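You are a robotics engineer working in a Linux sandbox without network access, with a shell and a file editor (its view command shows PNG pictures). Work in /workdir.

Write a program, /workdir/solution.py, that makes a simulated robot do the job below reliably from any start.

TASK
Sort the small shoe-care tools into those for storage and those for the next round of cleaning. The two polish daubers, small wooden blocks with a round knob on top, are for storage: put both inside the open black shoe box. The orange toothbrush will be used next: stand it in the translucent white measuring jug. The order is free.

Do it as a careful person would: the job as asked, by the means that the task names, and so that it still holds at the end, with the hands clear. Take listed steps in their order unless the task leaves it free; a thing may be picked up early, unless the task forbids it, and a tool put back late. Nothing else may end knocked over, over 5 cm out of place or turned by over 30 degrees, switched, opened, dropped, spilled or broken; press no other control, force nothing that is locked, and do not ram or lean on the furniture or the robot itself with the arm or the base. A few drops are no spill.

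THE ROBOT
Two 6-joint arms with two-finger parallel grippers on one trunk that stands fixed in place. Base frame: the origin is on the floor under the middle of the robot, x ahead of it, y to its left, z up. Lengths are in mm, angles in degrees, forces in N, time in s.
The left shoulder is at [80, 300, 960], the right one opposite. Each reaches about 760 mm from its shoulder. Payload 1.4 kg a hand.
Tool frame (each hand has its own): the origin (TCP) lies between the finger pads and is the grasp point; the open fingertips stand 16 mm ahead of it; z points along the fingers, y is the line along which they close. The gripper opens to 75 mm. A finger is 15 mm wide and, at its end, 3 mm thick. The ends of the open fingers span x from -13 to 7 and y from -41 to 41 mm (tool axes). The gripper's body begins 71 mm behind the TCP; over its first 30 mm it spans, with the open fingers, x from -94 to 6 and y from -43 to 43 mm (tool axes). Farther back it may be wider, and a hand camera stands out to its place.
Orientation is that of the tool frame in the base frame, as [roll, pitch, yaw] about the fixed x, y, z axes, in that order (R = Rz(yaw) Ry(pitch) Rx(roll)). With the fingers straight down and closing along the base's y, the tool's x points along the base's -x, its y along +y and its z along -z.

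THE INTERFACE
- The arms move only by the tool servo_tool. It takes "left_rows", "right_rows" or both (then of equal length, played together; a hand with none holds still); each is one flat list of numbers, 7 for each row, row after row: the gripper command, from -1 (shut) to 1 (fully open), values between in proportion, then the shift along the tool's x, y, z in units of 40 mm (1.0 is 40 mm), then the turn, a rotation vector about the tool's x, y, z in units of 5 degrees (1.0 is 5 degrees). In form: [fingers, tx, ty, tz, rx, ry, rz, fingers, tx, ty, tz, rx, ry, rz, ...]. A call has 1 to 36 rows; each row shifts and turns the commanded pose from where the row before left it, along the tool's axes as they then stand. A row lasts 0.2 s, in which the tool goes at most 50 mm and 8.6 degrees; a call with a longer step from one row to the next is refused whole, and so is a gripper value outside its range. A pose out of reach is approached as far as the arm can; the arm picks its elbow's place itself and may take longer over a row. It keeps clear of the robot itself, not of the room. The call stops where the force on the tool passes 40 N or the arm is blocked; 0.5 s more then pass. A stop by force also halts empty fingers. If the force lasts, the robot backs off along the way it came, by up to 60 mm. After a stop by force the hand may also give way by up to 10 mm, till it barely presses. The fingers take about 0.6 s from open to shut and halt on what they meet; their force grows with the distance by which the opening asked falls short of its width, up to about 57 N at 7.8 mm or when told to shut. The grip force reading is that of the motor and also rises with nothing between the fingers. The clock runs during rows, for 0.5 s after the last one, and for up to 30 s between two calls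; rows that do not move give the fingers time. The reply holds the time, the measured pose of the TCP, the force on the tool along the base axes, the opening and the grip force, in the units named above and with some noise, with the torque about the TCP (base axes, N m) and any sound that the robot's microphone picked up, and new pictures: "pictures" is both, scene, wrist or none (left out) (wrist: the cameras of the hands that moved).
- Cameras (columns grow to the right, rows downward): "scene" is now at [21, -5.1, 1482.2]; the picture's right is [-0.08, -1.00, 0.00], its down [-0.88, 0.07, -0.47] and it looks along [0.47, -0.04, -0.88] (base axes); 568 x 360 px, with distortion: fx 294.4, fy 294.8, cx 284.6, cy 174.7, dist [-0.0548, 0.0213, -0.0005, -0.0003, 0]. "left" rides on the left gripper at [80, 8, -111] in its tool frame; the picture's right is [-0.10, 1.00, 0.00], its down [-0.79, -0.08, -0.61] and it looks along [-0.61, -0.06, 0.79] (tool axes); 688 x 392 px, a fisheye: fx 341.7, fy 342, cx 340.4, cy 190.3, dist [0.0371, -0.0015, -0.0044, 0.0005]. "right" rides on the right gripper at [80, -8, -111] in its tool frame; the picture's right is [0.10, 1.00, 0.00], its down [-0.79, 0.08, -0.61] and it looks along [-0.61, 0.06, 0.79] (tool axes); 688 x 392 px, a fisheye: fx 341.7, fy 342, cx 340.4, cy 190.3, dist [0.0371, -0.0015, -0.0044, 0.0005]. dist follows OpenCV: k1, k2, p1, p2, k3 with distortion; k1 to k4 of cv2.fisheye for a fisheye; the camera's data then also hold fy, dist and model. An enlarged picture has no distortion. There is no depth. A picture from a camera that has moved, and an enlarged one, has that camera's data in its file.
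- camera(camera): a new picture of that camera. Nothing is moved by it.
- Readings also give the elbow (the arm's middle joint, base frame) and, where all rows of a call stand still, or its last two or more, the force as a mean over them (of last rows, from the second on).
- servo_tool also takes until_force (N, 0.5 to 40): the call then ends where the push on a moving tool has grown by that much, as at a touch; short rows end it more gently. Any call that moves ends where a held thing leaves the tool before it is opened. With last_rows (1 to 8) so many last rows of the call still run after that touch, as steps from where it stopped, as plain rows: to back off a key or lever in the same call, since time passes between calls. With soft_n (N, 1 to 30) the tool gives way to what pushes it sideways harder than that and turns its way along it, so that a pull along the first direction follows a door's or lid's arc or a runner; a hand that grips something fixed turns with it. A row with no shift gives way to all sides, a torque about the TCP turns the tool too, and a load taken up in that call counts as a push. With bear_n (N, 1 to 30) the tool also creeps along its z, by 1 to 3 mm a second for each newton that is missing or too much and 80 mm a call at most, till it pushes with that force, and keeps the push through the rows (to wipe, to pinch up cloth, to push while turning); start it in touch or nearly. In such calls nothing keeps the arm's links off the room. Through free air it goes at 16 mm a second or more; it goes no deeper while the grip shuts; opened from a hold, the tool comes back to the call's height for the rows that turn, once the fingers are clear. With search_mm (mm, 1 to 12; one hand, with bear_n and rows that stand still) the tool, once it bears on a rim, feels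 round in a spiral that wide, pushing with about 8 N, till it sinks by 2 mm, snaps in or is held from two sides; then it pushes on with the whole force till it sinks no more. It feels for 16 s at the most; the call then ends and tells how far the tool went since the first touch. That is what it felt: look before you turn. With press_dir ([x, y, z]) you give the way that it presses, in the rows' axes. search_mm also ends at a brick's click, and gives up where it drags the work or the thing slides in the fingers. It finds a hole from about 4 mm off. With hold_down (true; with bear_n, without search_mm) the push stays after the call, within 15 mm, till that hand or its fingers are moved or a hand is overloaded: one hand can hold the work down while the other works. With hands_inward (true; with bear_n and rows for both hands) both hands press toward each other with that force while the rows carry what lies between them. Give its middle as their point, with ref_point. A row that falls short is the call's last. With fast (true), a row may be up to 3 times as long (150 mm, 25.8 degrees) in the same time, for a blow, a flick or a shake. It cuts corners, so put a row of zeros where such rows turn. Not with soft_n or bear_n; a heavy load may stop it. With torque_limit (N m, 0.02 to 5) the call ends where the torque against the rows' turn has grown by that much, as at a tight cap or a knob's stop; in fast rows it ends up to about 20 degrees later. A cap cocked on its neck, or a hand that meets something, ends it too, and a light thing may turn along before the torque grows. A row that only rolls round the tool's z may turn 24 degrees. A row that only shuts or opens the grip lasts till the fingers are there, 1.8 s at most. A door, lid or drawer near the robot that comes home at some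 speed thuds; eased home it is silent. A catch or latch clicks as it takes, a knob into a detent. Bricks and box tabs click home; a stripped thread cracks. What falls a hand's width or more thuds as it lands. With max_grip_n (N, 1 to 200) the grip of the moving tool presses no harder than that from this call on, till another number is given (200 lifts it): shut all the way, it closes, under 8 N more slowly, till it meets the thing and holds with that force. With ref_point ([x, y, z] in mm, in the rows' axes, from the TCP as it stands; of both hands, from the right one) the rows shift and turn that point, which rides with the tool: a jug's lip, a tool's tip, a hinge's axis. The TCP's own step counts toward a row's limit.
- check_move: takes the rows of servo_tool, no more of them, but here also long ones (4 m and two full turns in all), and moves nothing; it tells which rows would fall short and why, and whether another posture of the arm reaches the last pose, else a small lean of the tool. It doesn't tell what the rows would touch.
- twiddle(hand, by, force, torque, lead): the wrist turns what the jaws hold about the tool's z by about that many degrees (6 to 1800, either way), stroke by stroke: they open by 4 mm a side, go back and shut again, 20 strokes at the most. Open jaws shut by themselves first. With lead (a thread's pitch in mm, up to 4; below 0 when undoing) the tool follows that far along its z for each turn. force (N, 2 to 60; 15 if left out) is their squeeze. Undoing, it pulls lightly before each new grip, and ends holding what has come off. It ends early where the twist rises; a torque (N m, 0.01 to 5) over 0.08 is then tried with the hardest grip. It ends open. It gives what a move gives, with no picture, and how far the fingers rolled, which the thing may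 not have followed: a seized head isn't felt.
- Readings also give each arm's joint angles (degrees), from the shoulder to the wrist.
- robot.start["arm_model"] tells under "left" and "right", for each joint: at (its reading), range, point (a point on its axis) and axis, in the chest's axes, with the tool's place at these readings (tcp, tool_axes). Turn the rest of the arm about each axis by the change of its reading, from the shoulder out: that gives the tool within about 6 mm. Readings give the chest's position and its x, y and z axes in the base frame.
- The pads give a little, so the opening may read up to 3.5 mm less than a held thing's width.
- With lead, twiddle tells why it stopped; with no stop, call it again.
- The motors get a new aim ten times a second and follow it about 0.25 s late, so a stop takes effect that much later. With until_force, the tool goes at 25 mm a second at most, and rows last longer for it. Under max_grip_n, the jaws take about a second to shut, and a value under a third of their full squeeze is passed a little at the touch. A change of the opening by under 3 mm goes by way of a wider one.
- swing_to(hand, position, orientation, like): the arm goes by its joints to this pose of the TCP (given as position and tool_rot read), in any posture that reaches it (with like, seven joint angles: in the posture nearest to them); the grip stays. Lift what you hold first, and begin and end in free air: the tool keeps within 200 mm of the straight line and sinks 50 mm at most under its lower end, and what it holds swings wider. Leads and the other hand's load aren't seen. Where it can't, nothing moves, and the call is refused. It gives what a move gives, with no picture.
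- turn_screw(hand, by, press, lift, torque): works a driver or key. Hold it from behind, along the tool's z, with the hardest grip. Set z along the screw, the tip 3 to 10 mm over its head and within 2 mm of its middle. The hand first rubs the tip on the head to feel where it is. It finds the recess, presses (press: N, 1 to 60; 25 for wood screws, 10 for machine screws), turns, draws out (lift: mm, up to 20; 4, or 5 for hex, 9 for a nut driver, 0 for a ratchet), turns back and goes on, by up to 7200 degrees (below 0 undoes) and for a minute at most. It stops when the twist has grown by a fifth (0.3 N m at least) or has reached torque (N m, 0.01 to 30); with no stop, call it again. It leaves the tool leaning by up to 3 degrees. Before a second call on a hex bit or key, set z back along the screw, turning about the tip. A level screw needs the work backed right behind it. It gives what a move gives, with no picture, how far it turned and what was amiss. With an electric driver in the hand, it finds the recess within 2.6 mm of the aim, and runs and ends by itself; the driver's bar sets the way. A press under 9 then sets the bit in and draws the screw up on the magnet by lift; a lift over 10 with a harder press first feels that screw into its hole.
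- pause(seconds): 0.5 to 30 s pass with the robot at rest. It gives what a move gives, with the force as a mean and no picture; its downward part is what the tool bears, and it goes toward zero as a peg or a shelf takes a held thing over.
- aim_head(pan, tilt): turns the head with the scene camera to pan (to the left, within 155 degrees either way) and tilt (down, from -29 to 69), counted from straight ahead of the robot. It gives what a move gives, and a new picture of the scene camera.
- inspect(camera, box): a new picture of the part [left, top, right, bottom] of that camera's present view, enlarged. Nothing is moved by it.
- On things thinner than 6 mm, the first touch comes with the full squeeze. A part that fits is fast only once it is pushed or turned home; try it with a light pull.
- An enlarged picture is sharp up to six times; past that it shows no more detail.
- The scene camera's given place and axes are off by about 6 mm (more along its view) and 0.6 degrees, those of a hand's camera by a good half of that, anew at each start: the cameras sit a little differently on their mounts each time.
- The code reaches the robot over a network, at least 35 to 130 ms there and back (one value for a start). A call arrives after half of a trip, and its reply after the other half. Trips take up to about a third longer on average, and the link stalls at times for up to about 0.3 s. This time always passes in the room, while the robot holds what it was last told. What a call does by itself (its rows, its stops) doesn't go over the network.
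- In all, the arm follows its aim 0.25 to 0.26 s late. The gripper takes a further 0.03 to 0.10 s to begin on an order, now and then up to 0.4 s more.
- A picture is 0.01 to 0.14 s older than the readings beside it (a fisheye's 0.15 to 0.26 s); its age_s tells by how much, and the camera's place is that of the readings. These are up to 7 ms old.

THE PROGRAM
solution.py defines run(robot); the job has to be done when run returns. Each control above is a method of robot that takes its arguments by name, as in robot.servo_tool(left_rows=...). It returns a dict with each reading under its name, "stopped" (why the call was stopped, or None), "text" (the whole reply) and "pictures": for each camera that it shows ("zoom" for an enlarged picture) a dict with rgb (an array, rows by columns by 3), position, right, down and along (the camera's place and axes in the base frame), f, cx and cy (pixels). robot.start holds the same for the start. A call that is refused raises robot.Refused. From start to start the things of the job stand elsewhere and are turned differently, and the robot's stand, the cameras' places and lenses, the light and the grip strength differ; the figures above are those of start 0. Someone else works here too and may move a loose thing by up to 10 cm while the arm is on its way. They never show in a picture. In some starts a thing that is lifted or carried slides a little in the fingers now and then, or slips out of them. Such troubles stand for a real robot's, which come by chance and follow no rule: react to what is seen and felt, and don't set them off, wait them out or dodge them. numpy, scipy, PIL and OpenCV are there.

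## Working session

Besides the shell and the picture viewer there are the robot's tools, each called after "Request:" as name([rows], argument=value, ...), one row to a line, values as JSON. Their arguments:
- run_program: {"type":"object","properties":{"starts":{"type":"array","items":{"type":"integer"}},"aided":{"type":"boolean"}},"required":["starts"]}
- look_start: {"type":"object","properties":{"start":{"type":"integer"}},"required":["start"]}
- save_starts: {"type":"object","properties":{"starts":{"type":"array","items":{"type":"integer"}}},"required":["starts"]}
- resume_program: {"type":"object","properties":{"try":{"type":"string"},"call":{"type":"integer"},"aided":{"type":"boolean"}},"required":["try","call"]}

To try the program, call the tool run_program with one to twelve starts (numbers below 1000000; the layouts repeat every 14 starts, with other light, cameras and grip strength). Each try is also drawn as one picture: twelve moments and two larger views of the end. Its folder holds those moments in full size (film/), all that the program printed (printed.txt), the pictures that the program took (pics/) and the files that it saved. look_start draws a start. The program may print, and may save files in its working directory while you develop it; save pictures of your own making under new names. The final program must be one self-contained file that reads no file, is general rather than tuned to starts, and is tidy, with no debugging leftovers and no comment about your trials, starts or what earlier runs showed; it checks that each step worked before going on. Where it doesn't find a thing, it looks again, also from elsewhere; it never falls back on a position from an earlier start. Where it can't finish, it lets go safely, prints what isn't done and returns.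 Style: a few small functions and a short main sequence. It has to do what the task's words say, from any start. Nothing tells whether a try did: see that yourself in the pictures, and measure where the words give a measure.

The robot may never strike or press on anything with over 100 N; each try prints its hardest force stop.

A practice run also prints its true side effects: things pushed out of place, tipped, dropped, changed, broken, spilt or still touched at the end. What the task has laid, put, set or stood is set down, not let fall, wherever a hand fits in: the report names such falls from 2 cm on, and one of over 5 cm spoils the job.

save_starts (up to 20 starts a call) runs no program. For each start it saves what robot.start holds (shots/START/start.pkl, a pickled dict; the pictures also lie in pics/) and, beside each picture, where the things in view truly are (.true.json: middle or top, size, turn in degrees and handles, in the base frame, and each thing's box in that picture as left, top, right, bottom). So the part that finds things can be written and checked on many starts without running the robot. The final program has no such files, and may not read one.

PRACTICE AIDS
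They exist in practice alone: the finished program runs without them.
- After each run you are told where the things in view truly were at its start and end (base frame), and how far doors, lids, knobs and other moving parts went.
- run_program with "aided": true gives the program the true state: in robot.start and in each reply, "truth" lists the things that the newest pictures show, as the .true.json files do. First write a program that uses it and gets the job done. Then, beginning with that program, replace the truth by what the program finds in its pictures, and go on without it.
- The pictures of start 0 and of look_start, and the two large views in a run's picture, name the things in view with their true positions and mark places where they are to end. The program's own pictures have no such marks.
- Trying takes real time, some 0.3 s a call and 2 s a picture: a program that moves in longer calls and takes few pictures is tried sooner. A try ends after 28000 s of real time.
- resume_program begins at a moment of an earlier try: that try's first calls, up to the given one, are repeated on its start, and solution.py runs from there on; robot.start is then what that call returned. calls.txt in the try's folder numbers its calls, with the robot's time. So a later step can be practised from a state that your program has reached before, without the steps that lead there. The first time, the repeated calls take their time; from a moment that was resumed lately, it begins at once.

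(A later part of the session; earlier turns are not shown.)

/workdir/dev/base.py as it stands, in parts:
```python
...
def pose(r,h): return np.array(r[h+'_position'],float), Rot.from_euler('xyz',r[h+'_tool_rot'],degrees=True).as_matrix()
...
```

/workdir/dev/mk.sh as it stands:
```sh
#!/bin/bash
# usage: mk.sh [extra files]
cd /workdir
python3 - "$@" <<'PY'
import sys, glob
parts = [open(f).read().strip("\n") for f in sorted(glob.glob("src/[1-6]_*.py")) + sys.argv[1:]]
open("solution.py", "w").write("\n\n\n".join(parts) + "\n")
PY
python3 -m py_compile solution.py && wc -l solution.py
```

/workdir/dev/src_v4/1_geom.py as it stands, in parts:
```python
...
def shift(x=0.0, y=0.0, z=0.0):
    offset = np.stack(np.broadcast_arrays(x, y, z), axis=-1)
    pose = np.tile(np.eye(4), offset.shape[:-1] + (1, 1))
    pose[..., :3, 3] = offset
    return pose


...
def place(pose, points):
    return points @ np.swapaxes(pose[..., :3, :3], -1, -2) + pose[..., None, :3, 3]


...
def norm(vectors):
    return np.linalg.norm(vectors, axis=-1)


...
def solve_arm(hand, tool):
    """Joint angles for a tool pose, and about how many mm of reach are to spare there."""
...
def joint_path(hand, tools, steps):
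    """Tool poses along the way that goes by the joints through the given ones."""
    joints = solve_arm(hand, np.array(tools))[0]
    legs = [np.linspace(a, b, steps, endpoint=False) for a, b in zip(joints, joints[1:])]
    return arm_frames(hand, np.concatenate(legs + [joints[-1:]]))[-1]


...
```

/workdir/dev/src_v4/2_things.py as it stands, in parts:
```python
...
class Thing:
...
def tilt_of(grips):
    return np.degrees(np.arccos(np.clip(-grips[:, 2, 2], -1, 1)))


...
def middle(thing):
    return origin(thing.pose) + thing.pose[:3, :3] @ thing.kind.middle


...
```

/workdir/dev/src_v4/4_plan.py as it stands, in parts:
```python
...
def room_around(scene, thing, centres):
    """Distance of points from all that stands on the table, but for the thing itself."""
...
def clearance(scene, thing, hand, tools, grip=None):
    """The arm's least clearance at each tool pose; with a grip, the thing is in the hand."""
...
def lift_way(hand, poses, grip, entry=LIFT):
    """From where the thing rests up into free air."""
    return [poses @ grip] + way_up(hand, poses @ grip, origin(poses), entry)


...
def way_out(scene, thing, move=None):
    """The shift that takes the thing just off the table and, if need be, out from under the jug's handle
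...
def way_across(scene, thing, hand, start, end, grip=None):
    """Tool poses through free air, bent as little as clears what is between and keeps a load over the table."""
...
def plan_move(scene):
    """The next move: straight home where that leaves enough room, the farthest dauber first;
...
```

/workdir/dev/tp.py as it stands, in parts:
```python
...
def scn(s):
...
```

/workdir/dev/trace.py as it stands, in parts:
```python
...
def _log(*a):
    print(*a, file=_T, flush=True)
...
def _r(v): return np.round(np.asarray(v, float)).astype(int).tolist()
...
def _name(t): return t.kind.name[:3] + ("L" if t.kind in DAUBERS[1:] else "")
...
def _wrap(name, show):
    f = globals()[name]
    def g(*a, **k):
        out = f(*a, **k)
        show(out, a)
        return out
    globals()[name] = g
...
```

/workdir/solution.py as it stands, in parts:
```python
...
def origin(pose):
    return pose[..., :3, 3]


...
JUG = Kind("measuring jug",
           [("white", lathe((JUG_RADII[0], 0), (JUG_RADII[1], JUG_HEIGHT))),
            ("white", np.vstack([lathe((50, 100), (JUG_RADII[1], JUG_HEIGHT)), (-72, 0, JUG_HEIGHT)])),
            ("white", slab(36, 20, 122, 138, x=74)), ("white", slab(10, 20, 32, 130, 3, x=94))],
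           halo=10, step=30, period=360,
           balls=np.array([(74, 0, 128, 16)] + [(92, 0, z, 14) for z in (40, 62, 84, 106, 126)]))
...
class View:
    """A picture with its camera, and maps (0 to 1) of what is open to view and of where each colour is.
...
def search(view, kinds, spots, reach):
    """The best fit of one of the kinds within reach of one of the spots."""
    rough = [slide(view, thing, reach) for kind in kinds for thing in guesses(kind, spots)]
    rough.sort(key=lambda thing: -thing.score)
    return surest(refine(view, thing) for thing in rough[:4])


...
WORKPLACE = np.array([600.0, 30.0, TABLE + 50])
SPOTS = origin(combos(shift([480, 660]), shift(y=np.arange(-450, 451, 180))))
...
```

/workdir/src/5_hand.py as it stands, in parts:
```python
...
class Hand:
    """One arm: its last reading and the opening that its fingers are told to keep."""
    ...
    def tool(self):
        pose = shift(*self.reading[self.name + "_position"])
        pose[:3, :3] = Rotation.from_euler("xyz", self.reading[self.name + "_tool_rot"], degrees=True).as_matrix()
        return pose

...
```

View /workdir/dev/v.png

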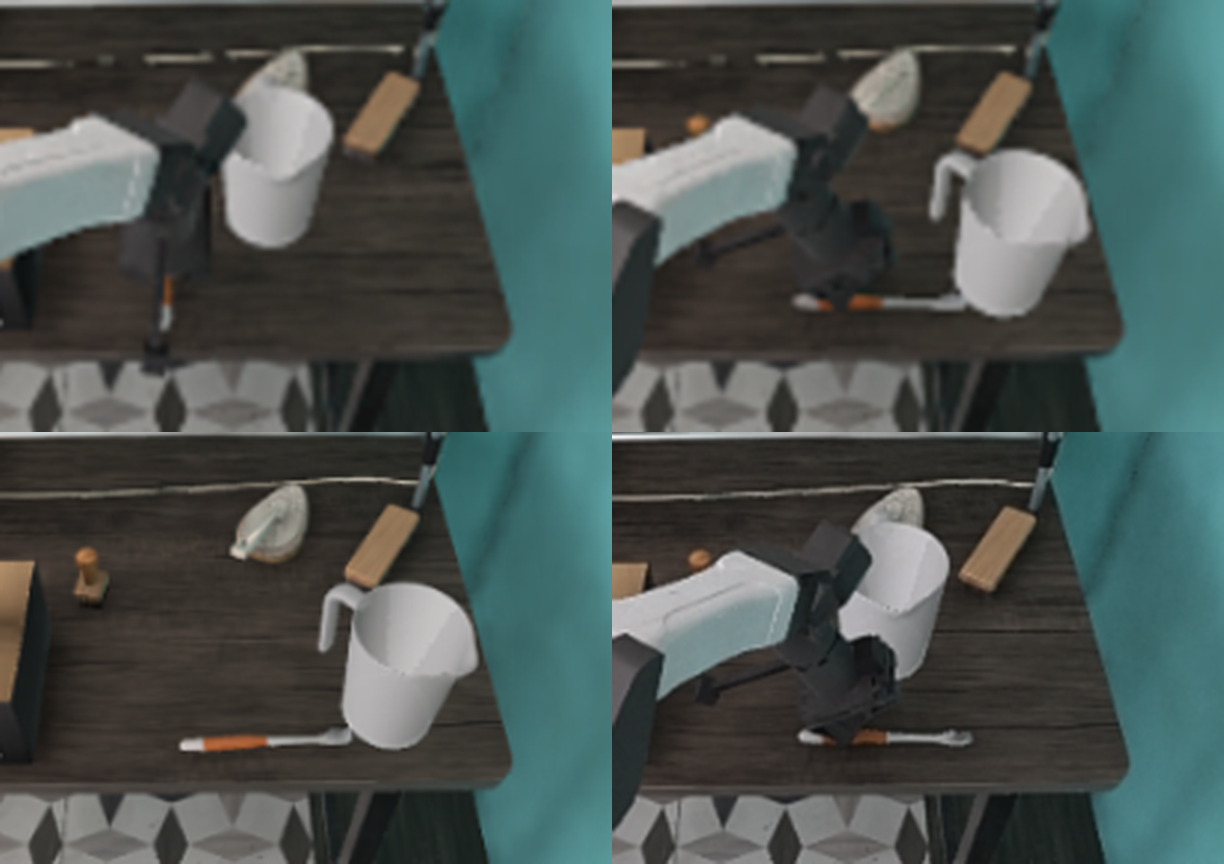

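```bash
cd /workdir && dev/mk.sh >/dev/null && cat > dev/t25.py <<'E'
import sys, json, numpy as np
sys.path.insert(0,'/workdir')
from PIL import Image
import solution as S
from solution import *
def load(p):
    d=json.load(open(p+'.json')); d=d.get('camera',d) if isinstance(d.get('camera'),dict) else d
    d['rgb']=np.array(Image.open(p+'.png').convert('RGB')); return d
if __name__=='__main__':
    r='runs/045_start220/pics/'
    for n in ('007','043','087','110','142','165','174','206'):
        v=View(load(r+n+'_zoom'),WORKPLACE,620)
        j=search(v,[JUG],SPOTS,130)
        print(n,np.round(origin(j.pose)),round(np.degrees(np.arctan2(j.pose[1,0],j.pose[0,0]))),round(float(j.score),2))
E
python3 dev/t25.py; python3 - <<'E'
from PIL import Image
r='/workdir/runs/045_start220/pics/'
ims=[Image.open(r+n+'.png').convert('RGB').resize((516,294)) for n in ('093_left','095_left','117_right','119_right')]
o=Image.new('RGB',(1032,588))
for k,i in enumerate(ims): o.paste(i,(516*(k%2),294*(k//2)))
o.save('/workdir/dev/v.png')
E
```

```text
007 [628. -75. 750.] 10 0.86
043 [628. -75. 750.] 10 0.86
087 [ 535. -204.  750.] 46 0.92
110 [ 535. -204.  750.] 46 0.94
142 [ 535. -206.  750.] 46 0.95
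165 [ 533. -205.  750.] 46 0.97
174 [ 535. -206.  750.] 46 0.92
206 [ 535. -206.  750.] 46 0.92
```

View /workdir/dev/v.png

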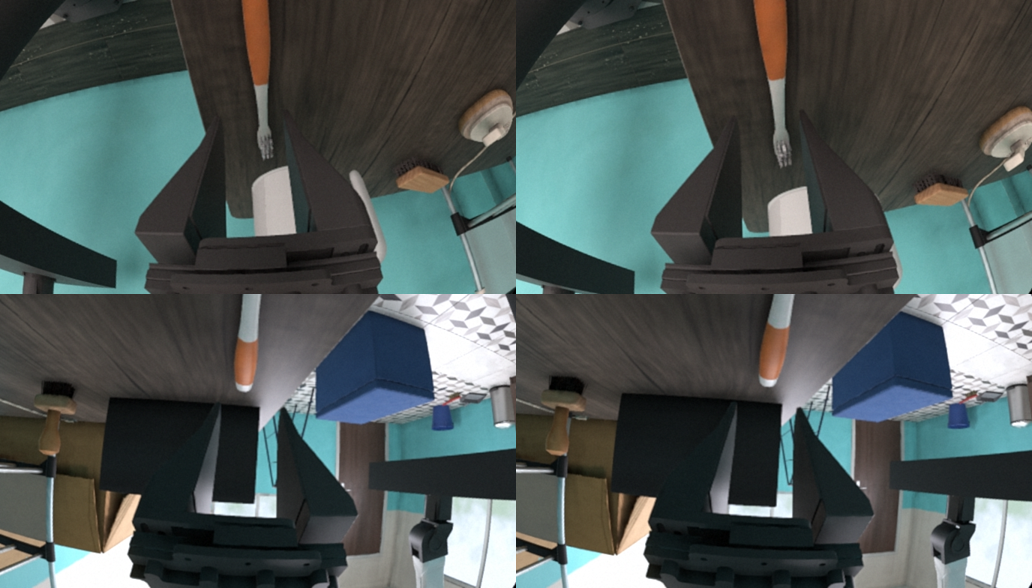

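```bash
cd /workdir && cat dev/t15.py | head -60; grep -A22 "M l too" runs/053_start220/trace.txt | cut -c1-140 | tail -16; grep -A16 "lift True" runs/053_start220/trace.txt | tail -17 | cut -c1-140
```

```text
src=open('dev/tp.py').read().split("def sim")[0]; exec(src)
for s in map(int,sys.argv[1:]):
    sc=scn(s); out=[]
    for k in range(9):
        if not sc.loose: break
        m=plan_move(sc); th=m.thing; th.aside=way_out(sc,th,m)
        if th.kind is TOOTHBRUSH:
            up=lift_way(m.hand,th.aside@th.pose,m.grip); b=lift_way(m.hand,m.goal,m.grip,m.entry)[-1]
            w=np.array(up+way_across(sc,th,m.hand,up[-1],b,m.grip)); P=w@np.linalg.inv(m.grip)
            c=place(P,np.array([[78,0,4.]]))[:,0]
            out.append(f'Q{m.quality:.0f} aside {origin(th.aside).round()} room {clearance(sc,th,m.hand,w[4:],m.grip).min():.0f} '+('home' if m.home else 'det')+f' grip-edge {(w[[0,4,7,10,13,16],0,3]-sc.edge).round().astype(int)} com-edge {(c[[0,4,7,10,13,16],0]-sc.edge).round().astype(int)}')
        else: out.append(f'dauber Q{m.quality:.0f} {bool(m.home)} aside {origin(th.aside).round()}')
        sc.loose.remove(th); (sc.in_box if m.home else sc.loose).append(Thing(th.kind,m.goal))
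    print(s,'\n   '.join(out),flush=True)
   l 2   t 96.0 at [483, 28, 819] gap 35.8 F [-3, 2, -1] want [484, 27, 821] sp 84 
   l 5   t 97.5 at [504, 26, 796] gap 35.8 F [-7, 3, 0] want [506, 26, 794] sp 71 
   l 20 bear  t 102.1 at [508, 23, 772] gap 35.6 F [-3, 2, 6] 
   l 1   t 103.0 at [511, 21, 772] gap 15.6 F [-3, 2, 5] 
   l 2   t 104.0 at [511, 21, 772] gap 15.6 F [-3, 2, 5] 
   l 20 bear  t 108.6 at [512, 21, 771] gap 15.5 F [-2, 2, 6] 
   l 1   t 109.5 at [512, 20, 772] gap 13.8 F [0, 0, 6] 
   l 2   t 110.5 at [512, 20, 772] gap 13.8 F [-2, 1, 7] 
   l 13   t 113.7 at [552, 61, 925] gap 13.8 F [10, -6, 2] want [556, 57, 955] sp 23 
  lift True aside [52, 30, 26]
  take True gap 13.8
   l 16   t 117.6 at [491, -13, 923] gap 13.6 F [-1, 1, -1] want [487, -13, 912] sp 12 
      JUG {'name': 'measuring jug', 'centre': [640.0, -79.0, 822.0], 'size': [173.0, 120.0, 145.0], 'yaw': 3.0, 'tilt': 0, 'foot_top_z': [75
   l 2   t 118.5 at [487, -12, 903] gap 13.6 F [8, -4, 1] want [488, -13, 916] sp 16 
      JUG {'name': 'measuring jug', 'centre': [640.0, -79.0, 822.0], 'size': [173.0, 120.0, 145.0], 'yaw': 3.0, 'tilt': 0, 'foot_top_z': [75
   l 2   t 119.5 at [487, -12, 913] gap 13.6 F [-1, 1, -2] want [487, -12, 908] sp 13 
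  lift True aside [52, 30, 26]
  take True gap 13.8
   l 16   t 117.6 at [491, -13, 923] gap 13.6 F [-1, 1, -1] want [487, -13, 912] sp 12 
      JUG {'name': 'measuring jug', 'centre': [640.0, -79.0, 822.0], 'size': [173.0, 120.0, 145.0], 'yaw': 3.0, 'tilt': 0, 'foot_top_z': [75
   l 2   t 118.5 at [487, -12, 903] gap 13.6 F [8, -4, 1] want [488, -13, 916] sp 16 
      JUG {'name': 'measuring jug', 'centre': [640.0, -79.0, 822.0], 'size': [173.0, 120.0, 145.0], 'yaw': 3.0, 'tilt': 0, 'foot_top_z': [75
   l 2   t 119.5 at [487, -12, 913] gap 13.6 F [-1, 1, -2] want [487, -12, 908] sp 13 
      JUG {'name': 'measuring jug', 'centre': [640.0, -79.0, 822.0], 'size': [173.0, 120.0, 145.0], 'yaw': 3.0, 'tilt': 0, 'foot_top_z': [75
  bring True gap 13.6
   l 10   t 122.1 at [491, -18, 798] gap 13.6 F [1, -1, 2] want [487, -13, 785] sp 45 
      JUG {'name': 'measuring jug', 'centre': [640.0, -79.0, 822.0], 'size': [173.0, 120.0, 145.0], 'yaw': 3.0, 'tilt': 0, 'foot_top_z': [75
   l 2   t 123.1 at [487, -14, 787] gap 13.6 F [4, -2, 1] want [488, -15, 790] sp 48 
      JUG {'name': 'measuring jug', 'centre': [640.0, -79.0, 822.0], 'size': [173.0, 120.0, 145.0], 'yaw': 3.0, 'tilt': 0, 'foot_top_z': [75
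   l 20 bear  t 127.6 at [488, -15, 770] gap 13.6 F [-2, 1, 6] 
      JUG {'name': 'measuring jug', 'centre': [640.0, -79.0, 822.0], 'size': [173.0, 120.0, 145.0], 'yaw': 3.0, 'tilt': 0, 'foot_top_z': [75
  lower True dz 4 gap 13.6
   l 1   t 128.6 at [481, -16, 771] gap 35.3 F [2, -1, 7] 
```

```bash
cd /workdir && sed -n 1,40p dev/tp.py | cut -c1-200; cat > dev/t26.py <<'E'
src=open('dev/tp.py').read().split("def sim")[0]; exec(src)
def load_room(sc,th,w,grip):
    load=place(w@np.linalg.inv(grip),th.kind.balls[:,:3]); return (room_around(sc,th,load)-th.kind.balls[:,3]).min(-1)
for s in map(int,sys.argv[1:]):
    sc=scn(s); out=[]
    for k in range(9):
        if not sc.loose: break
        m=plan_move(sc); th=m.thing; th.aside=way_out(sc,th,m)
        up=lift_way(m.hand,th.aside@th.pose,m.grip); b=lift_way(m.hand,m.goal,m.grip,m.entry)[-1]
        start=shift(z=-25)@up[-1]
        w=np.array([start]+way_across(sc,th,m.hand,start,b,m.grip))
        d=joint_path(m.hand,list(w),3)
        lr=load_room(sc,th,d,m.grip)
        out.append(f'{m.hand[0]}{th.kind.name[0]}{"" if m.home else "*"} load {lr[0]:.0f}/{lr.min():.0f}/{lr[-1]:.0f} arm {clearance(sc,th,m.hand,d).min():.0f} sp {solve_arm(m.hand,w)[1].min():.0f} z {w[0,2,3]:.0f}/{w[:,2,3].max():.0f}/{w[-1,2,3]:.0f}')
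        sc.loose.remove(th); (sc.in_box if m.home else sc.loose).append(Thing(th.kind,m.goal))
    print(s,' | '.join(out),flush=True)
E
(python3 dev/t26.py 0 1 2 3 4 5 6 > /tmp/a.txt &  python3 dev/t26.py 7 8 9 10 11 12 13 > /tmp/b.txt; wait); cat /tmp/a.txt /tmp/b.txt
```

```text
import sys,json,time,os
os.environ['OMP_NUM_THREADS']='1';os.environ['OPENBLAS_NUM_THREADS']='1'
exec(''.join(open(f'src/{n}').read() for n in ('1_geom.py','2_things.py','4_plan.py'))+open('dev/stub.py').read())
def scn(s):
    sc=from_truth(json.load(open(f'shots/{s%14}/pics/000_scene.true.json'))['things'])
    if s>=14:
        rng=np.random.default_rng(s)
        for _ in range(200):
            th=sc.loose[rng.integers(3)]; a=rng.uniform(0,6.3); d=rng.uniform(30,100)
            m=shift(th.kind.balls[:,0].mean())
            P=shift(d*np.cos(a),d*np.sin(a))@th.pose@m@turn(Z,rng.uniform(-30,30))@np.linalg.inv(m)
            b=place(P,th.kind.balls[:,:3])
            if (room_around(sc,th,b)-th.kind.balls[:,3]).min()>15 and origin(P@m)[0]>sc.edge+15 and past_box_wall(sc.box,origin(P@m))>0 and b[:,0].mean()<720: th.pose=P; break
    return sc
def sim(s):
    sc=scn(s)
    for k in range(9):
        if not sc.loose: break
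        t0=time.time(); m=plan_move(sc)
        if not m: print(s,'NONE',[(t.kind.name,origin(t.pose)) for t in sc.loose],flush=True); break
        th=m.thing
        a=lift_way(m.hand,th.pose,m.grip,LIFT)[-1]; b=lift_way(m.hand,m.goal,m.grip,m.entry)[-1]
        w=np.array(way_across(sc,th,m.hand,a,b,m.grip)); p=joint_path(m.hand,[a,*w],4)
        print(s,f't{time.time()-t0:.1f}',dmove(m),f'| room {clearance(sc,th,m.hand,p,m.grip).min():.0f} sp {solve_arm(m.hand,p)[1].min():.0f} top {p[:,2,3].max()-max(a[2,3],b[2,3]):.0f} xmin {p[:,0,3]
        sc.loose.remove(th)
        (sc.in_box if m.home else sc.loose).append(Thing(th.kind,m.goal))
if __name__=='__main__':
    for s in map(int,sys.argv[1:]): sim(s)
0 ld load 37/23/58 arm 29 sp 17 z 956/960/960 | ld load 72/42/44 arm 33 sp 19 z 953/973/956 | rt* load 84/34/68 arm 64 sp 12 z 926/926/911 | rt load 51/40/58 arm 73 sp 13 z 907/1082/1066
1 ld load 73/38/78 arm 35 sp 30 z 954/971/957 | ld load 88/44/76 arm 61 sp 20 z 960/981/963 | rt load 100/37/58 arm 108 sp 16 z 911/1069/1064
2 ld load 58/41/44 arm 35 sp 16 z 960/978/959 | ld load 115/9/9 arm 21 sp 25 z 953/956/956 | rt load 91/32/58 arm 102 sp 15 z 911/1068/1065
3 ld load 54/24/30 arm 35 sp 30 z 954/957/957 | ld load 57/44/68 arm 84 sp 37 z 955/979/959 | lt* load 102/57/57 arm 65 sp 24 z 918/919/910 | rt load 95/31/58 arm 36 sp 22 z 914/1070/1066
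4 ld load 70/24/76 arm 40 sp 25 z 955/958/958 | ld load 72/38/76 arm 49 sp 14 z 960/977/963 | rt load 155/38/58 arm 111 sp 14 z 913/1073/1066
5 ld load 105/44/80 arm 51 sp 12 z 956/977/958 | ld load 42/41/45 arm 36 sp 24 z 953/975/956 | rt* load 87/32/59 arm 68 sp 12 z 933/933/912 | lt* load 24/24/39 arm 67 sp 15 z 912/912/911 | rt load 48/37/58 arm 76 sp 12 z 906/1069/1066
6 ld load 41/38/40 arm 75 sp 16 z 958/978/960 | rd* load 44/32/67 arm 67 sp 25 z 953/956/953 | ld load 60/41/68 arm 47 sp 18 z 959/980/960 | rt* load 90/37/54 arm 83 sp 10 z 926/955/911 | rt load 58/41/58 arm 64 sp 12 z 913/1081/1066
7 ld load 109/27/63 arm 28 sp 17 z 954/961/956 | rt load 86/25/57 arm 64 sp 12 z 912/1061/1061 | rd* load 44/43/71 arm 78 sp 23 z 954/954/953 | ld load 70/43/67 arm 40 sp 20 z 954/976/958
8 ld load 80/32/76 arm 51 sp 22 z 954/966/957 | ld load 128/34/81 arm 69 sp 26 z 954/968/957 | rt* load 72/34/120 arm 94 sp 21 z 935/935/908 | rt load 130/39/57 arm 98 sp 13 z 909/1078/1063
9 ld load 82/41/79 arm 51 sp 18 z 954/972/956 | ld load 138/32/75 arm 41 sp 27 z 955/965/958 | rt load 44/31/58 arm 100 sp 14 z 913/1068/1066
10 ld load 48/39/76 arm 32 sp 36 z 954/975/957 | lt* load 81/53/63 arm 43 sp 12 z 915/978/912 | rt load 43/34/57 arm 55 sp 13 z 913/1082/1069 | ld load 54/7/39 arm 18 sp 29 z 953/956/956
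11 ld load 90/28/59 arm 33 sp 16 z 953/961/957 | ld load 66/41/76 arm 56 sp 37 z 954/974/958 | rt load 108/41/58 arm 111 sp 18 z 911/1068/1062
12 ld load 86/25/42 arm 21 sp 24 z 954/958/958 | ld load 69/15/49 arm 17 sp 18 z 953/957/957 | rt load 90/38/58 arm 101 sp 13 z 897/1063/1059
13 ld load 103/30/78 arm 51 sp 35 z 954/961/957 | ld load 153/39/60 arm 87 sp 18 z 956/974/960 | rt load 92/35/58 arm 92 sp 18 z 911/1055/1053
```

```bash
cd /workdir && cat > dev/peek.py <<'E'
def run(robot):
    hand = Hand(robot, "left")
    r = robot.camera(camera="left")
    for t in r.get("truth", []):
        if "tooth" in t["name"]: print({k: v for k, v in t.items() if k in ("centre", "size", "yaw", "tilt", "foot_top_z")})
    print(np.round(origin(hand.tool)), robot.start["left_tool_rot"])
E
dev/mk.sh dev/peek.py; cat dev/slides.py | head -30
```

```text
1187 solution.py
import glob,re,sys
for f in sorted(glob.glob('runs/0*/trace.txt')):
    if int(f.split('/')[1][:3])<int(sys.argv[1]): continue
    out=[];g=None
    for l in open(f):
        if l.startswith(' M'): w=l.split(); what=w[2]; g=None; st=0; prev=None; ser=[]
        elif re.match(r'\s+[lr] \d',l) and 'what' in globals():
            gap=float(re.search(r'gap (\S+)',l)[1]); z=re.search(r'at \[.*, (\d+)\]',l)[1]
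            if st==0: ser=ser[-1:]+[(gap,z)]
            elif st==1: ser.append((gap,z))
        elif l.startswith('  take True'): st=1
        elif l.startswith('  lower') or l.startswith('  bring False'):
            if st==1:
                G=[s[0] for s in ser]
                if max(G)-min(G)>.25: out.append(what+':'+' '.join(f'{a}@{z}' for i,(a,z) in enumerate(ser) if i==0 or abs(a-ser[i-1][0])>.1))
            st=2
    if out: print(f.split('/')[1],' | '.join(out))
```

Request:
resume_program(try="045_start220", call=54, aided=true)

```text
start 220: the program ran to its end; ended at 117 s after 1 calls; force stops 0; side effects: toothbrush is still touched; picture: runs/054_start220/film.png
truly, at the start (base frame, mm): black polish dauber middle [579.0, 125.0, 790.0], turned -84.0 degrees; shoe box middle [560.0, 340.0, 808.0], turned -90.0 degrees; brown polish dauber middle [701.0, 137.0, 790.0], turned -11.0 degrees; toothbrush middle [561.0, 41.0, 758.0], turned -1.0 degrees; measuring jug middle [640.0, -79.0, 822.0], turned 3.0 degrees; wooden shoe brush middle [765.0, -235.0, 767.0], turned -32.0 degrees; scrubber handle middle [761.0, -71.0, 803.0], turned to 14.9 degrees (shut 0.0, open 80.0); front box flap middle [730.0, 585.0, 954.0], turned to 0.1 degrees (shut -245.0, open 0.0)
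truly, at the end (base frame, mm): black polish dauber middle [582.0, 384.0, 794.0], turned -61.0 degrees; shoe box middle [560.0, 340.0, 808.0], turned -90.0 degrees; brown polish dauber middle [701.0, 137.0, 790.0], turned -11.0 degrees; toothbrush middle [606.0, 70.0, 907.0], turned 1.0 degrees; measuring jug middle [640.0, -79.0, 822.0], turned 3.0 degrees; scrubber handle middle [761.0, -71.0, 803.0], turned to 14.9 degrees (shut 0.0, open 80.0); white scrubber middle [828.0, -105.0, 778.0], turned -27.0 degrees; scrubber pad middle [821.0, -101.0, 759.0]; wooden shoe brush middle [765.0, -235.0, 767.0], turned -32.0 degrees; cream charging lead middle [895.0, -152.0, 850.0]
truly, parts that move: scrubber handle turns from 0 (shut) to 80 (open) degrees: 14.9 at the start, 14.9 to 14.9 on the way, 14.9 at the end; front box flap turns from -245 (shut) to 0 (open) degrees: 0.1 at the start, 0.1 to 0.1 on the way, 0.1 at the end
{'centre': [606.0, 70.0, 907.0], 'size': [190.0, 15.0, 17.0], 'yaw': 1.0, 'tilt': 23, 'foot_top_z': [887.0, 927.0]}
[554.  62. 928.] [-179.3, 31.1, 179.8]
```

```bash
cd /workdir && cat > dev/droop.py <<'E'
def _droop(tag):
    def show(o, a):
        hand, move = a[0], a[2]
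        if not o or not hand.holding: return
        P = hand.tool @ np.linalg.inv(move.grip); th = Thing(move.thing.kind, P)
        pts = place(P, np.vstack([c for _, c in th.kind.parts]))
        tr = [t for t in hand.robot.camera(camera=hand.name).get("truth", []) if th.kind.name[:5] in t["name"]]
        if not tr: return
        t = min(tr, key=lambda t: norm(np.array(t["centre"]) - middle(th)))
        msg = f"  DROOP {tag} {_name(th)} {'home' if move.home else 'det'} along {origin(move.grip @ shift(z=9))[0]:.0f} gap {hand.gap} dc {_r(np.array(t['centre']) - middle(th))} dfoot {t['foot_top_z'][0] - pts[:, 2].min():.0f} dtop {t['foot_top_z'][1] - pts[:, 2].max():.0f} tilt {t['tilt']} plan {np.degrees(np.arccos(P[2, 2])):.0f} htilt {tilt_of(hand.tool[None])[0]:.0f}"
        _log(msg)
    return show
_wrap("lift", _droop("lift")); _wrap("bring", _droop("bring"))
E
dev/mk.sh dev/trace.py dev/droop.py
```

```text
1253 solution.py
```

Request:
run_program(starts=[10,24,38,220,5,19,6,0], aided=true)

```text
start 10: the program ran to its end; ended at 293 s after 149 calls; force stops 0; side effects: none; picture: runs/055_start10/film.png
truly, at the start (base frame, mm): black polish dauber middle [579.0, 125.0, 790.0], turned -84.0 degrees; shoe box middle [560.0, 340.0, 808.0], turned -90.0 degrees; brown polish dauber middle [701.0, 137.0, 790.0], turned -11.0 degrees; toothbrush middle [561.0, 41.0, 758.0], turned -1.0 degrees; measuring jug middle [640.0, -79.0, 822.0], turned 3.0 degrees; wooden shoe brush middle [765.0, -235.0, 767.0], turned -32.0 degrees; scrubber handle middle [761.0, -71.0, 803.0], turned to 14.9 degrees (shut 0.0, open 80.0); front box flap middle [730.0, 585.0, 954.0], turned to 0.1 degrees (shut -245.0, open 0.0)
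truly, at the end (base frame, mm): black polish dauber middle [588.0, 429.0, 794.0], turned -61.0 degrees; shoe box middle [560.0, 340.0, 808.0], turned -90.0 degrees; brown polish dauber middle [584.0, 310.0, 794.0], turned -107.0 degrees; toothbrush middle [646.0, -73.0, 842.0], turned 33.0 degrees; measuring jug middle [640.0, -80.0, 822.0], turned 3.0 degrees; front box flap middle [730.0, 585.0, 954.0], turned to 0.1 degrees (shut -245.0, open 0.0)
truly, parts that move: scrubber handle turns from 0 (shut) to 80 (open) degrees: 14.9 at the start, 14.9 to 14.9 on the way, 14.9 at the end; front box flap turns from -245 (shut) to 0 (open) degrees: 0.1 at the start, 0.1 to 0.1 on the way, 0.1 at the end; right box flap turns from -255 (shut) to 0 (open) degrees: 0.1 at the start, 0.1 to 0.1 on the way, 0.1 at the end
ld24 lt*22   sight [-64, -25, 29] 0.31
  take False gap 36.2
The toothbrush wasn't picked up.
  lower False dz 11 gap 36.2
lt*22 rt22 ld12 Done: both daubers are in the box and the toothbrush stands in the jug.

start 24: the program ran to its end; ended at 298 s after 148 calls; force stops 0; side effects: none; picture: runs/055_start24/film.png
truly, at the start (base frame, mm): black polish dauber middle [579.0, 125.0, 790.0], turned -84.0 degrees; shoe box middle [560.0, 340.0, 808.0], turned -90.0 degrees; brown polish dauber middle [701.0, 137.0, 790.0], turned -11.0 degrees; toothbrush middle [561.0, 41.0, 758.0], turned -1.0 degrees; measuring jug middle [640.0, -79.0, 822.0], turned 3.0 degrees; wooden shoe brush middle [765.0, -235.0, 767.0], turned -32.0 degrees; scrubber handle middle [761.0, -71.0, 803.0], turned to 14.9 degrees (shut 0.0, open 80.0); front box flap middle [730.0, 585.0, 954.0], turned to 0.1 degrees (shut -245.0, open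 0.0)
truly, at the end (base frame, mm): black polish dauber middle [551.0, 272.0, 794.0], turned 150.0 degrees; shoe box middle [560.0, 340.0, 808.0], turned -90.0 degrees; brown polish dauber middle [603.0, 363.0, 794.0], turned 13.0 degrees; toothbrush middle [644.0, -79.0, 841.0], turned 2.0 degrees; measuring jug middle [640.0, -79.0, 822.0], turned 3.0 degrees; front box flap middle [730.0, 585.0, 954.0], turned to 0.1 degrees (shut -245.0, open 0.0)
truly, parts that move: scrubber handle turns from 0 (shut) to 80 (open) degrees: 14.9 at the start, 14.9 to 14.9 on the way, 14.9 at the end; front box flap turns from -245 (shut) to 0 (open) degrees: 0.1 at the start, 0.1 to 0.1 on the way, 0.1 at the end; right box flap turns from -255 (shut) to 0 (open) degrees: 0.1 at the start, 0.1 to 0.1 on the way, 0.1 at the end
ld25 lt*21   sight [73, -27, 9] 0.69
  take False gap 35.8
The toothbrush wasn't picked up.
  lower False dz 19 gap 35.8
lt*17 rt22 ld11 Done: both daubers are in the box and the toothbrush stands in the jug.

start 38: the program ran to its end; ended at 275 s after 147 calls; force stops 0; side effects: none; picture: runs/055_start38/film.png
truly, at the start (base frame, mm): black polish dauber middle [579.0, 125.0, 790.0], turned -84.0 degrees; shoe box middle [560.0, 340.0, 808.0], turned -90.0 degrees; brown polish dauber middle [701.0, 137.0, 790.0], turned -11.0 degrees; toothbrush middle [561.0, 41.0, 758.0], turned -1.0 degrees; measuring jug middle [640.0, -79.0, 822.0], turned 3.0 degrees; wooden shoe brush middle [765.0, -235.0, 767.0], turned -32.0 degrees; scrubber handle middle [761.0, -71.0, 803.0], turned to 14.9 degrees (shut 0.0, open 80.0); front box flap middle [730.0, 585.0, 954.0], turned to 0.1 degrees (shut -245.0, open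 0.0)
truly, at the end (base frame, mm): black polish dauber middle [580.0, 382.0, 794.0], turned -61.0 degrees; shoe box middle [560.0, 340.0, 808.0], turned -90.0 degrees; brown polish dauber middle [562.0, 259.0, 794.0], turned -123.0 degrees; toothbrush middle [642.0, -86.0, 841.0], turned -15.0 degrees; measuring jug middle [640.0, -79.0, 822.0], turned 3.0 degrees; front box flap middle [730.0, 585.0, 954.0], turned to 0.1 degrees (shut -245.0, open 0.0)
truly, parts that move: scrubber handle turns from 0 (shut) to 80 (open) degrees: 14.9 at the start, 14.9 to 14.9 on the way, 14.9 at the end; front box flap turns from -245 (shut) to 0 (open) degrees: 0.1 at the start, 0.1 to 0.1 on the way, 0.1 at the end; right box flap turns from -255 (shut) to 0 (open) degrees: 0.1 at the start, 0.1 to 0.1 on the way, 0.1 at the end
ld24 lt*22 rt22 ld14 Done: both daubers are in the box and the toothbrush stands in the jug.

start 220: the program ran to its end; ended at 293 s after 149 calls; force stops 0; side effects: none; picture: runs/055_start220/film.png
truly, at the start (base frame, mm): black polish dauber middle [579.0, 125.0, 790.0], turned -84.0 degrees; shoe box middle [560.0, 340.0, 808.0], turned -90.0 degrees; brown polish dauber middle [701.0, 137.0, 790.0], turned -11.0 degrees; toothbrush middle [561.0, 41.0, 758.0], turned -1.0 degrees; measuring jug middle [640.0, -79.0, 822.0], turned 3.0 degrees; wooden shoe brush middle [765.0, -235.0, 767.0], turned -32.0 degrees; scrubber handle middle [761.0, -71.0, 803.0], turned to 14.9 degrees (shut 0.0, open 80.0); front box flap middle [730.0, 585.0, 954.0], turned to 0.1 degrees (shut -245.0, open 0.0)
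truly, at the end (base frame, mm): black polish dauber middle [581.0, 384.0, 794.0], turned -64.0 degrees; shoe box middle [560.0, 340.0, 808.0], turned -90.0 degrees; brown polish dauber middle [580.0, 251.0, 794.0], turned -106.0 degrees; toothbrush middle [643.0, -67.0, 842.0], turned 34.0 degrees; measuring jug middle [640.0, -79.0, 822.0], turned 3.0 degrees; front box flap middle [730.0, 585.0, 954.0], turned to 0.1 degrees (shut -245.0, open 0.0)
truly, parts that move: scrubber handle turns from 0 (shut) to 80 (open) degrees: 14.9 at the start, 14.9 to 14.9 on the way, 14.9 at the end; front box flap turns from -245 (shut) to 0 (open) degrees: 0.1 at the start, 0.1 to 0.1 on the way, 0.1 at the end; right box flap turns from -255 (shut) to 0 (open) degrees: 0.1 at the start, 0.1 to 0.1 on the way, 0.1 at the end
ld24 lt*20   sight [73, -16, 18] 0.77
  take False gap 36.2
The toothbrush wasn't picked up.
  lower False dz 12 gap 36.2
lt*14 rt22 ld13 Done: both daubers are in the box and the toothbrush stands in the jug.

start 5: the program ran to its end; ended at 448 s after 219 calls; force stops 0; side effects: none; picture: runs/055_start5/film.png
truly, at the start (base frame, mm): black polish dauber middle [534.0, 20.0, 790.0], turned -6.0 degrees; shoe box middle [592.0, 226.0, 808.0], turned -6.0 degrees; brown polish dauber middle [695.0, 71.0, 790.0], turned 52.0 degrees; toothbrush middle [516.0, -33.0, 758.0], turned 6.0 degrees; measuring jug middle [566.0, -191.0, 822.0], turned 65.0 degrees; wooden shoe brush middle [765.0, -285.0, 767.0], turned -32.0 degrees; front box flap middle [730.0, 535.0, 954.0], turned to 0.1 degrees (shut -245.0, open 0.0); scrubber handle middle [761.0, -121.0, 803.0], turned to 14.9 degrees (shut 0.0, open 80.0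); box lid middle [560.0, 670.0, 768.0], turned -90.0 degrees
truly, at the end (base frame, mm): black polish dauber middle [568.0, 220.0, 794.0], turned -95.0 degrees; shoe box middle [592.0, 226.0, 808.0], turned -6.0 degrees; brown polish dauber middle [684.0, 166.0, 794.0], turned -13.0 degrees; toothbrush middle [613.0, -112.0, 839.0], turned 70.0 degrees; measuring jug middle [613.0, -112.0, 822.0], turned 66.0 degrees; front box flap middle [730.0, 535.0, 954.0], turned to 0.1 degrees (shut -245.0, open 0.0)
truly, parts that move: front box flap turns from -245 (shut) to 0 (open) degrees: 0.1 at the start, 0.1 to 0.1 on the way, 0.1 at the end; scrubber handle turns from 0 (shut) to 80 (open) degrees: 14.9 at the start, 14.9 to 14.9 on the way, 14.9 at the end; right box flap turns from -255 (shut) to 0 (open) degrees: 0.1 at the start, 0.1 to 0.1 on the way, 0.1 at the end
ld27 ld10   take False gap 50.9
The dauber wasn't picked up.
  lower False dz -37 gap 50.9
lt*9 rt15   aim False [558, -224, 754]
The toothbrush wasn't set down where it was meant to be.
  lower True dz -22 gap 6.9
rt*20 rt22 ld3 Done: both daubers are in the box and the toothbrush stands in the jug.

start 19: the program ran to its end; ended at 380 s after 195 calls; force stops 0; side effects: none; picture: runs/055_start19/film.png
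truly, at the start (base frame, mm): black polish dauber middle [534.0, 20.0, 790.0], turned -6.0 degrees; shoe box middle [592.0, 226.0, 808.0], turned -6.0 degrees; brown polish dauber middle [695.0, 71.0, 790.0], turned 52.0 degrees; toothbrush middle [516.0, -33.0, 758.0], turned 6.0 degrees; measuring jug middle [566.0, -191.0, 822.0], turned 65.0 degrees; wooden shoe brush middle [765.0, -285.0, 767.0], turned -32.0 degrees; front box flap middle [730.0, 535.0, 954.0], turned to 0.1 degrees (shut -245.0, open 0.0); scrubber handle middle [761.0, -121.0, 803.0], turned to 14.9 degrees (shut 0.0, open 80.0); box lid middle [560.0, 670.0, 768.0], turned -90.0 degrees
truly, at the end (base frame, mm): black polish dauber middle [621.0, 220.0, 794.0], turned -7.0 degrees; shoe box middle [592.0, 226.0, 808.0], turned -6.0 degrees; brown polish dauber middle [677.0, 172.0, 794.0], turned -15.0 degrees; toothbrush middle [573.0, -186.0, 842.0], turned 58.0 degrees; measuring jug middle [566.0, -191.0, 822.0], turned 66.0 degrees; front box flap middle [730.0, 535.0, 954.0], turned to 0.1 degrees (shut -245.0, open 0.0)
truly, parts that move: front box flap turns from -245 (shut) to 0 (open) degrees: 0.1 at the start, 0.1 to 0.1 on the way, 0.1 at the end; scrubber handle turns from 0 (shut) to 80 (open) degrees: 14.9 at the start, 14.9 to 14.9 on the way, 14.9 at the end; right box flap turns from -255 (shut) to 0 (open) degrees: 0.1 at the start, 0.1 to 0.1 on the way, 0.1 at the end
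ld26 rt*9   take False gap 0.0
The toothbrush wasn't picked up.
  lower False dz -22 gap 0.0
rt*7 rt*7 rt16 ld9 Done: both daubers are in the box and the toothbrush stands in the jug.

start 6: the program ran to its end; ended at 321 s after 164 calls; force stops 0; side effects: none; picture: runs/055_start6/film.png
truly, at the start (base frame, mm): black polish dauber middle [444.0, 24.0, 790.0], turned -87.0 degrees; shoe box middle [567.0, 227.0, 808.0], turned 89.0 degrees; brown polish dauber middle [651.0, 26.0, 790.0], turned 21.0 degrees; toothbrush middle [560.0, -90.0, 758.0], turned -19.0 degrees; measuring jug middle [521.0, -251.0, 822.0], turned 33.0 degrees; wooden shoe brush middle [715.0, -335.0, 767.0], turned -32.0 degrees; front box flap middle [680.0, 485.0, 954.0], turned to 0.1 degrees (shut -245.0, open 0.0); scrubber handle middle [711.0, -171.0, 803.0], turned to 14.9 degrees (shut 0.0, open 80.0); box lid middle [510.0, 620.0, 768.0], turned -90.0 degrees; white scrubber middle [778.0, -205.0, 778.0], turned -27.0 degrees; scrubber pad middle [771.0, -201.0, 759.0]
truly, at the end (base frame, mm): black polish dauber middle [562.0, 221.0, 794.0], turned 152.0 degrees; shoe box middle [567.0, 227.0, 808.0], turned 89.0 degrees; brown polish dauber middle [569.0, 154.0, 794.0], turned -136.0 degrees; toothbrush middle [536.0, -240.0, 844.0], turned -50.0 degrees; measuring jug middle [530.0, -215.0, 822.0], turned 26.0 degrees; front box flap middle [680.0, 485.0, 954.0], turned to 0.1 degrees (shut -245.0, open 0.0); box lid middle [510.0, 620.0, 768.0], turned -90.0 degrees
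truly, parts that move: front box flap turns from -245 (shut) to 0 (open) degrees: 0.1 at the start, 0.1 to 0.1 on the way, 0.1 at the end; scrubber handle turns from 0 (shut) to 80 (open) degrees: 14.9 at the start, 14.9 to 14.9 on the way, 14.9 at the end; right box flap turns from -255 (shut) to 0 (open) degrees: 0.1 at the start, 0.1 to 0.1 on the way, 0.1 at the end
ld27 rt*16 rt22 rd*11 ld26 Done: both daubers are in the box and the toothbrush stands in the jug.

start 0: the program ran to its end; ended at 244 s after 122 calls; force stops 0; side effects: none; picture: runs/055_start0/film.png
truly, at the start (base frame, mm): black polish dauber middle [464.0, -1.0, 790.0], turned -83.0 degrees; shoe box middle [584.0, 243.0, 808.0], turned -79.0 degrees; brown polish dauber middle [686.0, 21.0, 790.0], turned 33.0 degrees; toothbrush middle [518.0, -98.0, 758.0], turned 29.0 degrees; measuring jug middle [553.0, -283.0, 822.0], turned 172.0 degrees; box lid middle [560.0, 620.0, 768.0], turned -90.0 degrees; front box flap middle [730.0, 485.0, 954.0], turned to 0.1 degrees (shut -245.0, open 0.0); wooden shoe brush middle [765.0, -335.0, 767.0], turned -32.0 degrees; scrubber handle middle [761.0, -171.0, 803.0], turned to 14.9 degrees (shut 0.0, open 80.0); white scrubber middle [828.0, -205.0, 778.0], turned -27.0 degrees
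truly, at the end (base frame, mm): black polish dauber middle [565.0, 237.0, 794.0], turned -1.0 degrees; shoe box middle [584.0, 243.0, 808.0], turned -79.0 degrees; brown polish dauber middle [594.0, 318.0, 794.0], turned 102.0 degrees; toothbrush middle [580.0, -271.0, 841.0], turned 60.0 degrees; measuring jug middle [553.0, -283.0, 822.0], turned 173.0 degrees; front box flap middle [730.0, 485.0, 954.0], turned to 0.1 degrees (shut -245.0, open 0.0)
truly, parts that move: front box flap turns from -245 (shut) to 0 (open) degrees: 0.1 at the start, 0.1 to 0.1 on the way, 0.1 at the end; scrubber handle turns from 0 (shut) to 80 (open) degrees: 14.9 at the start, 14.9 to 14.9 on the way, 14.9 at the end; right box flap turns from -255 (shut) to 0 (open) degrees: 0.1 at the start, 0.1 to 0.1 on the way, 0.1 at the end
ld27 ld15 rt*15 rt17 Done: both daubers are in the box and the toothbrush stands in the jug.
```

```bash
cd /workdir && for f in runs/055_*/trace.txt; do echo $f | cut -d/ -f2; grep DROOP $f | grep -v " dau " | cut -c8-140; done; echo; grep -h "DROOP.* dau " runs/055_*/trace.txt | awk '{for(i=1;i<=NF;i++) if($i=="dfoot") printf "%s:%s ", $2, $(i+1)}'; echo; grep survey runs/055_start6/trace.txt | cut -c1-150
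```

```text
055_start0
 lift too det along 112 gap 8.7 dc [-5, -3, 0] dfoot -3 dtop 0 tilt 14 plan 13 htilt 26
 bring too det along 112 gap 8.7 dc [2, -6, 1] dfoot -4 dtop 12 tilt 5 plan 7 htilt 18
 lift too home along 140 gap 8.4 dc [0, -2, -2] dfoot -4 dtop -0 tilt 1 plan 1 htilt 18
 bring too home along 140 gap 8.4 dc [0, 0, -2] dfoot -4 dtop -0 tilt 73 plan 71 htilt 55
055_start10
 lift too det along 50 gap 13.9 dc [-4, 11, -9] dfoot -9 dtop -9 tilt 10 plan 6 htilt 30
 bring too det along 50 gap 13.9 dc [5, 21, -7] dfoot -8 dtop -5 tilt 13 plan 7 htilt 29
 lift too home along 140 gap 8.2 dc [0, -3, 2] dfoot -2 dtop 5 tilt 5 plan 3 htilt 23
 bring too home along 140 gap 8.2 dc [-1, -1, -2] dfoot -2 dtop 0 tilt 85 plan 83 htilt 59
055_start19
 lift too det along 50 gap 14.0 dc [-15, 1, -3] dfoot -5 dtop -1 tilt 17 plan 7 htilt 33
 bring too det along 50 gap 14.0 dc [-8, -10, 1] dfoot -2 dtop 5 tilt 11 plan 0 htilt 29
 lift too det along 140 gap 9.1 dc [-12, -8, 3] dfoot 5 dtop 2 tilt 8 plan 6 htilt 34
 bring too det along 140 gap 9.1 dc [7, -11, 5] dfoot -4 dtop 23 tilt 15 plan 7 htilt 29
 lift too home along 140 gap 8.3 dc [-3, 1, -1] dfoot -2 dtop 3 tilt 11 plan 8 htilt 23
 bring too home along 140 gap 8.3 dc [-1, 3, 5] dfoot 3 dtop 8 tilt 76 plan 71 htilt 55
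055_start220
 lift too det along 20 gap 12.5 dc [6, 10, -13] dfoot -18 dtop -3 tilt 4 plan 3 htilt 42
 bring too det along 20 gap 12.5 dc [6, 9, -10] dfoot -13 dtop -9 tilt 4 plan 1 htilt 45
 lift too home along 140 gap 8.5 dc [3, -1, 2] dfoot -0 dtop 5 tilt 7 plan 4 htilt 24
 bring too home along 140 gap 8.4 dc [-1, 0, -4] dfoot -4 dtop -3 tilt 87 plan 83 htilt 59
055_start24
 lift too det along 20 gap 12.2 dc [9, 9, -13] dfoot -17 dtop -4 tilt 4 plan 3 htilt 42
 bring too det along 20 gap 12.2 dc [7, 4, -11] dfoot -11 dtop -11 tilt 3 plan 1 htilt 46
 lift too home along 140 gap 7.8 dc [1, -3, 3] dfoot -0 dtop 5 tilt 17 plan 11 htilt 20
 bring too home along 140 gap 7.8 dc [-1, -3, 2] dfoot 0 dtop 3 tilt 82 plan 80 htilt 60
055_start38
 lift too det along 85 gap 12.1 dc [7, 8, -11] dfoot -18 dtop 2 tilt 6 plan 3 htilt 41
 bring too det along 85 gap 12.1 dc [6, 7, -9] dfoot -13 dtop -4 tilt 5 plan 1 htilt 44
 lift too home along 140 gap 7.8 dc [0, -10, 2] dfoot -1 dtop 6 tilt 6 plan 2 htilt 23
 bring too home along 140 gap 7.8 dc [1, -1, 4] dfoot 3 dtop 6 tilt 85 plan 82 htilt 58
055_start5
 lift too det along 140 gap 6.5 dc [-2, 6, -10] dfoot -8 dtop -11 tilt 6 plan 9 htilt 47
 bring too det along 140 gap 6.5 dc [2, 9, -8] dfoot -9 dtop -6 tilt 9 plan 6 htilt 42
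 lift too home along 140 gap 6.9 dc [-8, -9, 3] dfoot 2 dtop 6 tilt 3 plan 3 htilt 42
 bring too home along 140 gap 6.9 dc [0, 4, 15] dfoot 12 dtop 18 tilt 75 plan 71 htilt 28
 bring too home along 140 gap 6.8 dc [-7, -10, 3] dfoot 1 dtop 6 tilt 2 plan 1 htilt 43
 lift too det along 50 gap 12.9 dc [-7, -5, 3] dfoot 2 dtop 11 tilt 17 plan 3 htilt 36
 bring too det along 50 gap 12.9 dc [-3, -7, 6] dfoot -1 dtop 12 tilt 19 plan 0 htilt 33
 lift too home along 140 gap 8.4 dc [2, -2, 1] dfoot -3 dtop 5 tilt 8 plan 1 htilt 24
 bring too home along 140 gap 8.4 dc [-2, 0, 5] dfoot 3 dtop 8 tilt 82 plan 79 htilt 56
055_start6
 lift too det along 112 gap 9.0 dc [-3, 3, 0] dfoot -3 dtop 2 tilt 5 plan 1 htilt 26
 bring too det along 112 gap 9.0 dc [2, -4, 0] dfoot -8 dtop 11 tilt 15 plan 10 htilt 22
 lift too home along 140 gap 8.5 dc [3, 1, 0] dfoot -4 dtop 3 tilt 4 plan 3 htilt 23
 bring too home along 140 gap 8.5 dc [0, 1, -3] dfoot -5 dtop 0 tilt 76 plan 71 htilt 47

lift:2 bring:4 lift:-6 bring:-9 lift:-4 bring:-5 lift:-19 bring:-10 lift:-6 bring:-6 lift:-11 bring:-15 lift:-11 bring:-12 lift:-17 bring:-10 lift:-7 bring:-2 lift:-11 bring:-9 lift:-9 bring:-9 lift:-18 bring:-6 lift:-1 bring:0 lift:-11 bring:-15 lift:-2 bring:0 lift:-2 bring:2 lift:-15 bring:-5 
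survey sho[569, 226]/89:0.92 mea[521, -256]/32:0.95 too[560, -94]/-19:0.94 dau[444, 21]/91:0.90 dau[653, 22]/18:0.91 inbox injug 0 edge 394.0 offset [
survey sho[566, 219]/88:0.90 mea[519, -262]/34:0.96 too[558, -100]/-19:0.94 dau[651, 17]/18:0.92 inbox dau[568, 217]/61:0.86 injug 0 edge 390.0 offset
survey sho[569, 225]/89:0.89 mea[532, -220]/27:0.91 too[461, -83]/131:0.95 dau[654, 22]/18:0.90 inbox dau[569, 220]/135:0.77 injug 0 edge 406.0 offset
survey sho[569, 227]/88:0.90 mea[529, -216]/27:0.88 dau[653, 26]/20:0.90 inbox dau[569, 225]/45:0.80 injug 1 edge 406.0 offset [1, 3, 0]
survey sho[568, 232]/88:0.90 mea[531, -214]/27:0.89 dau[571, -30]/121:0.96 inbox dau[571, 230]/40:0.82 injug 1 edge 406.0 offset [0, 6, 0]
survey sho[573, 221]/88:0.87 mea[531, -238]/-39:0.80 inbox dau[581, 151]/131:0.84 dau[573, 217]/45:0.81 injug 1 edge 394.0 offset [4, -3, 0]
```

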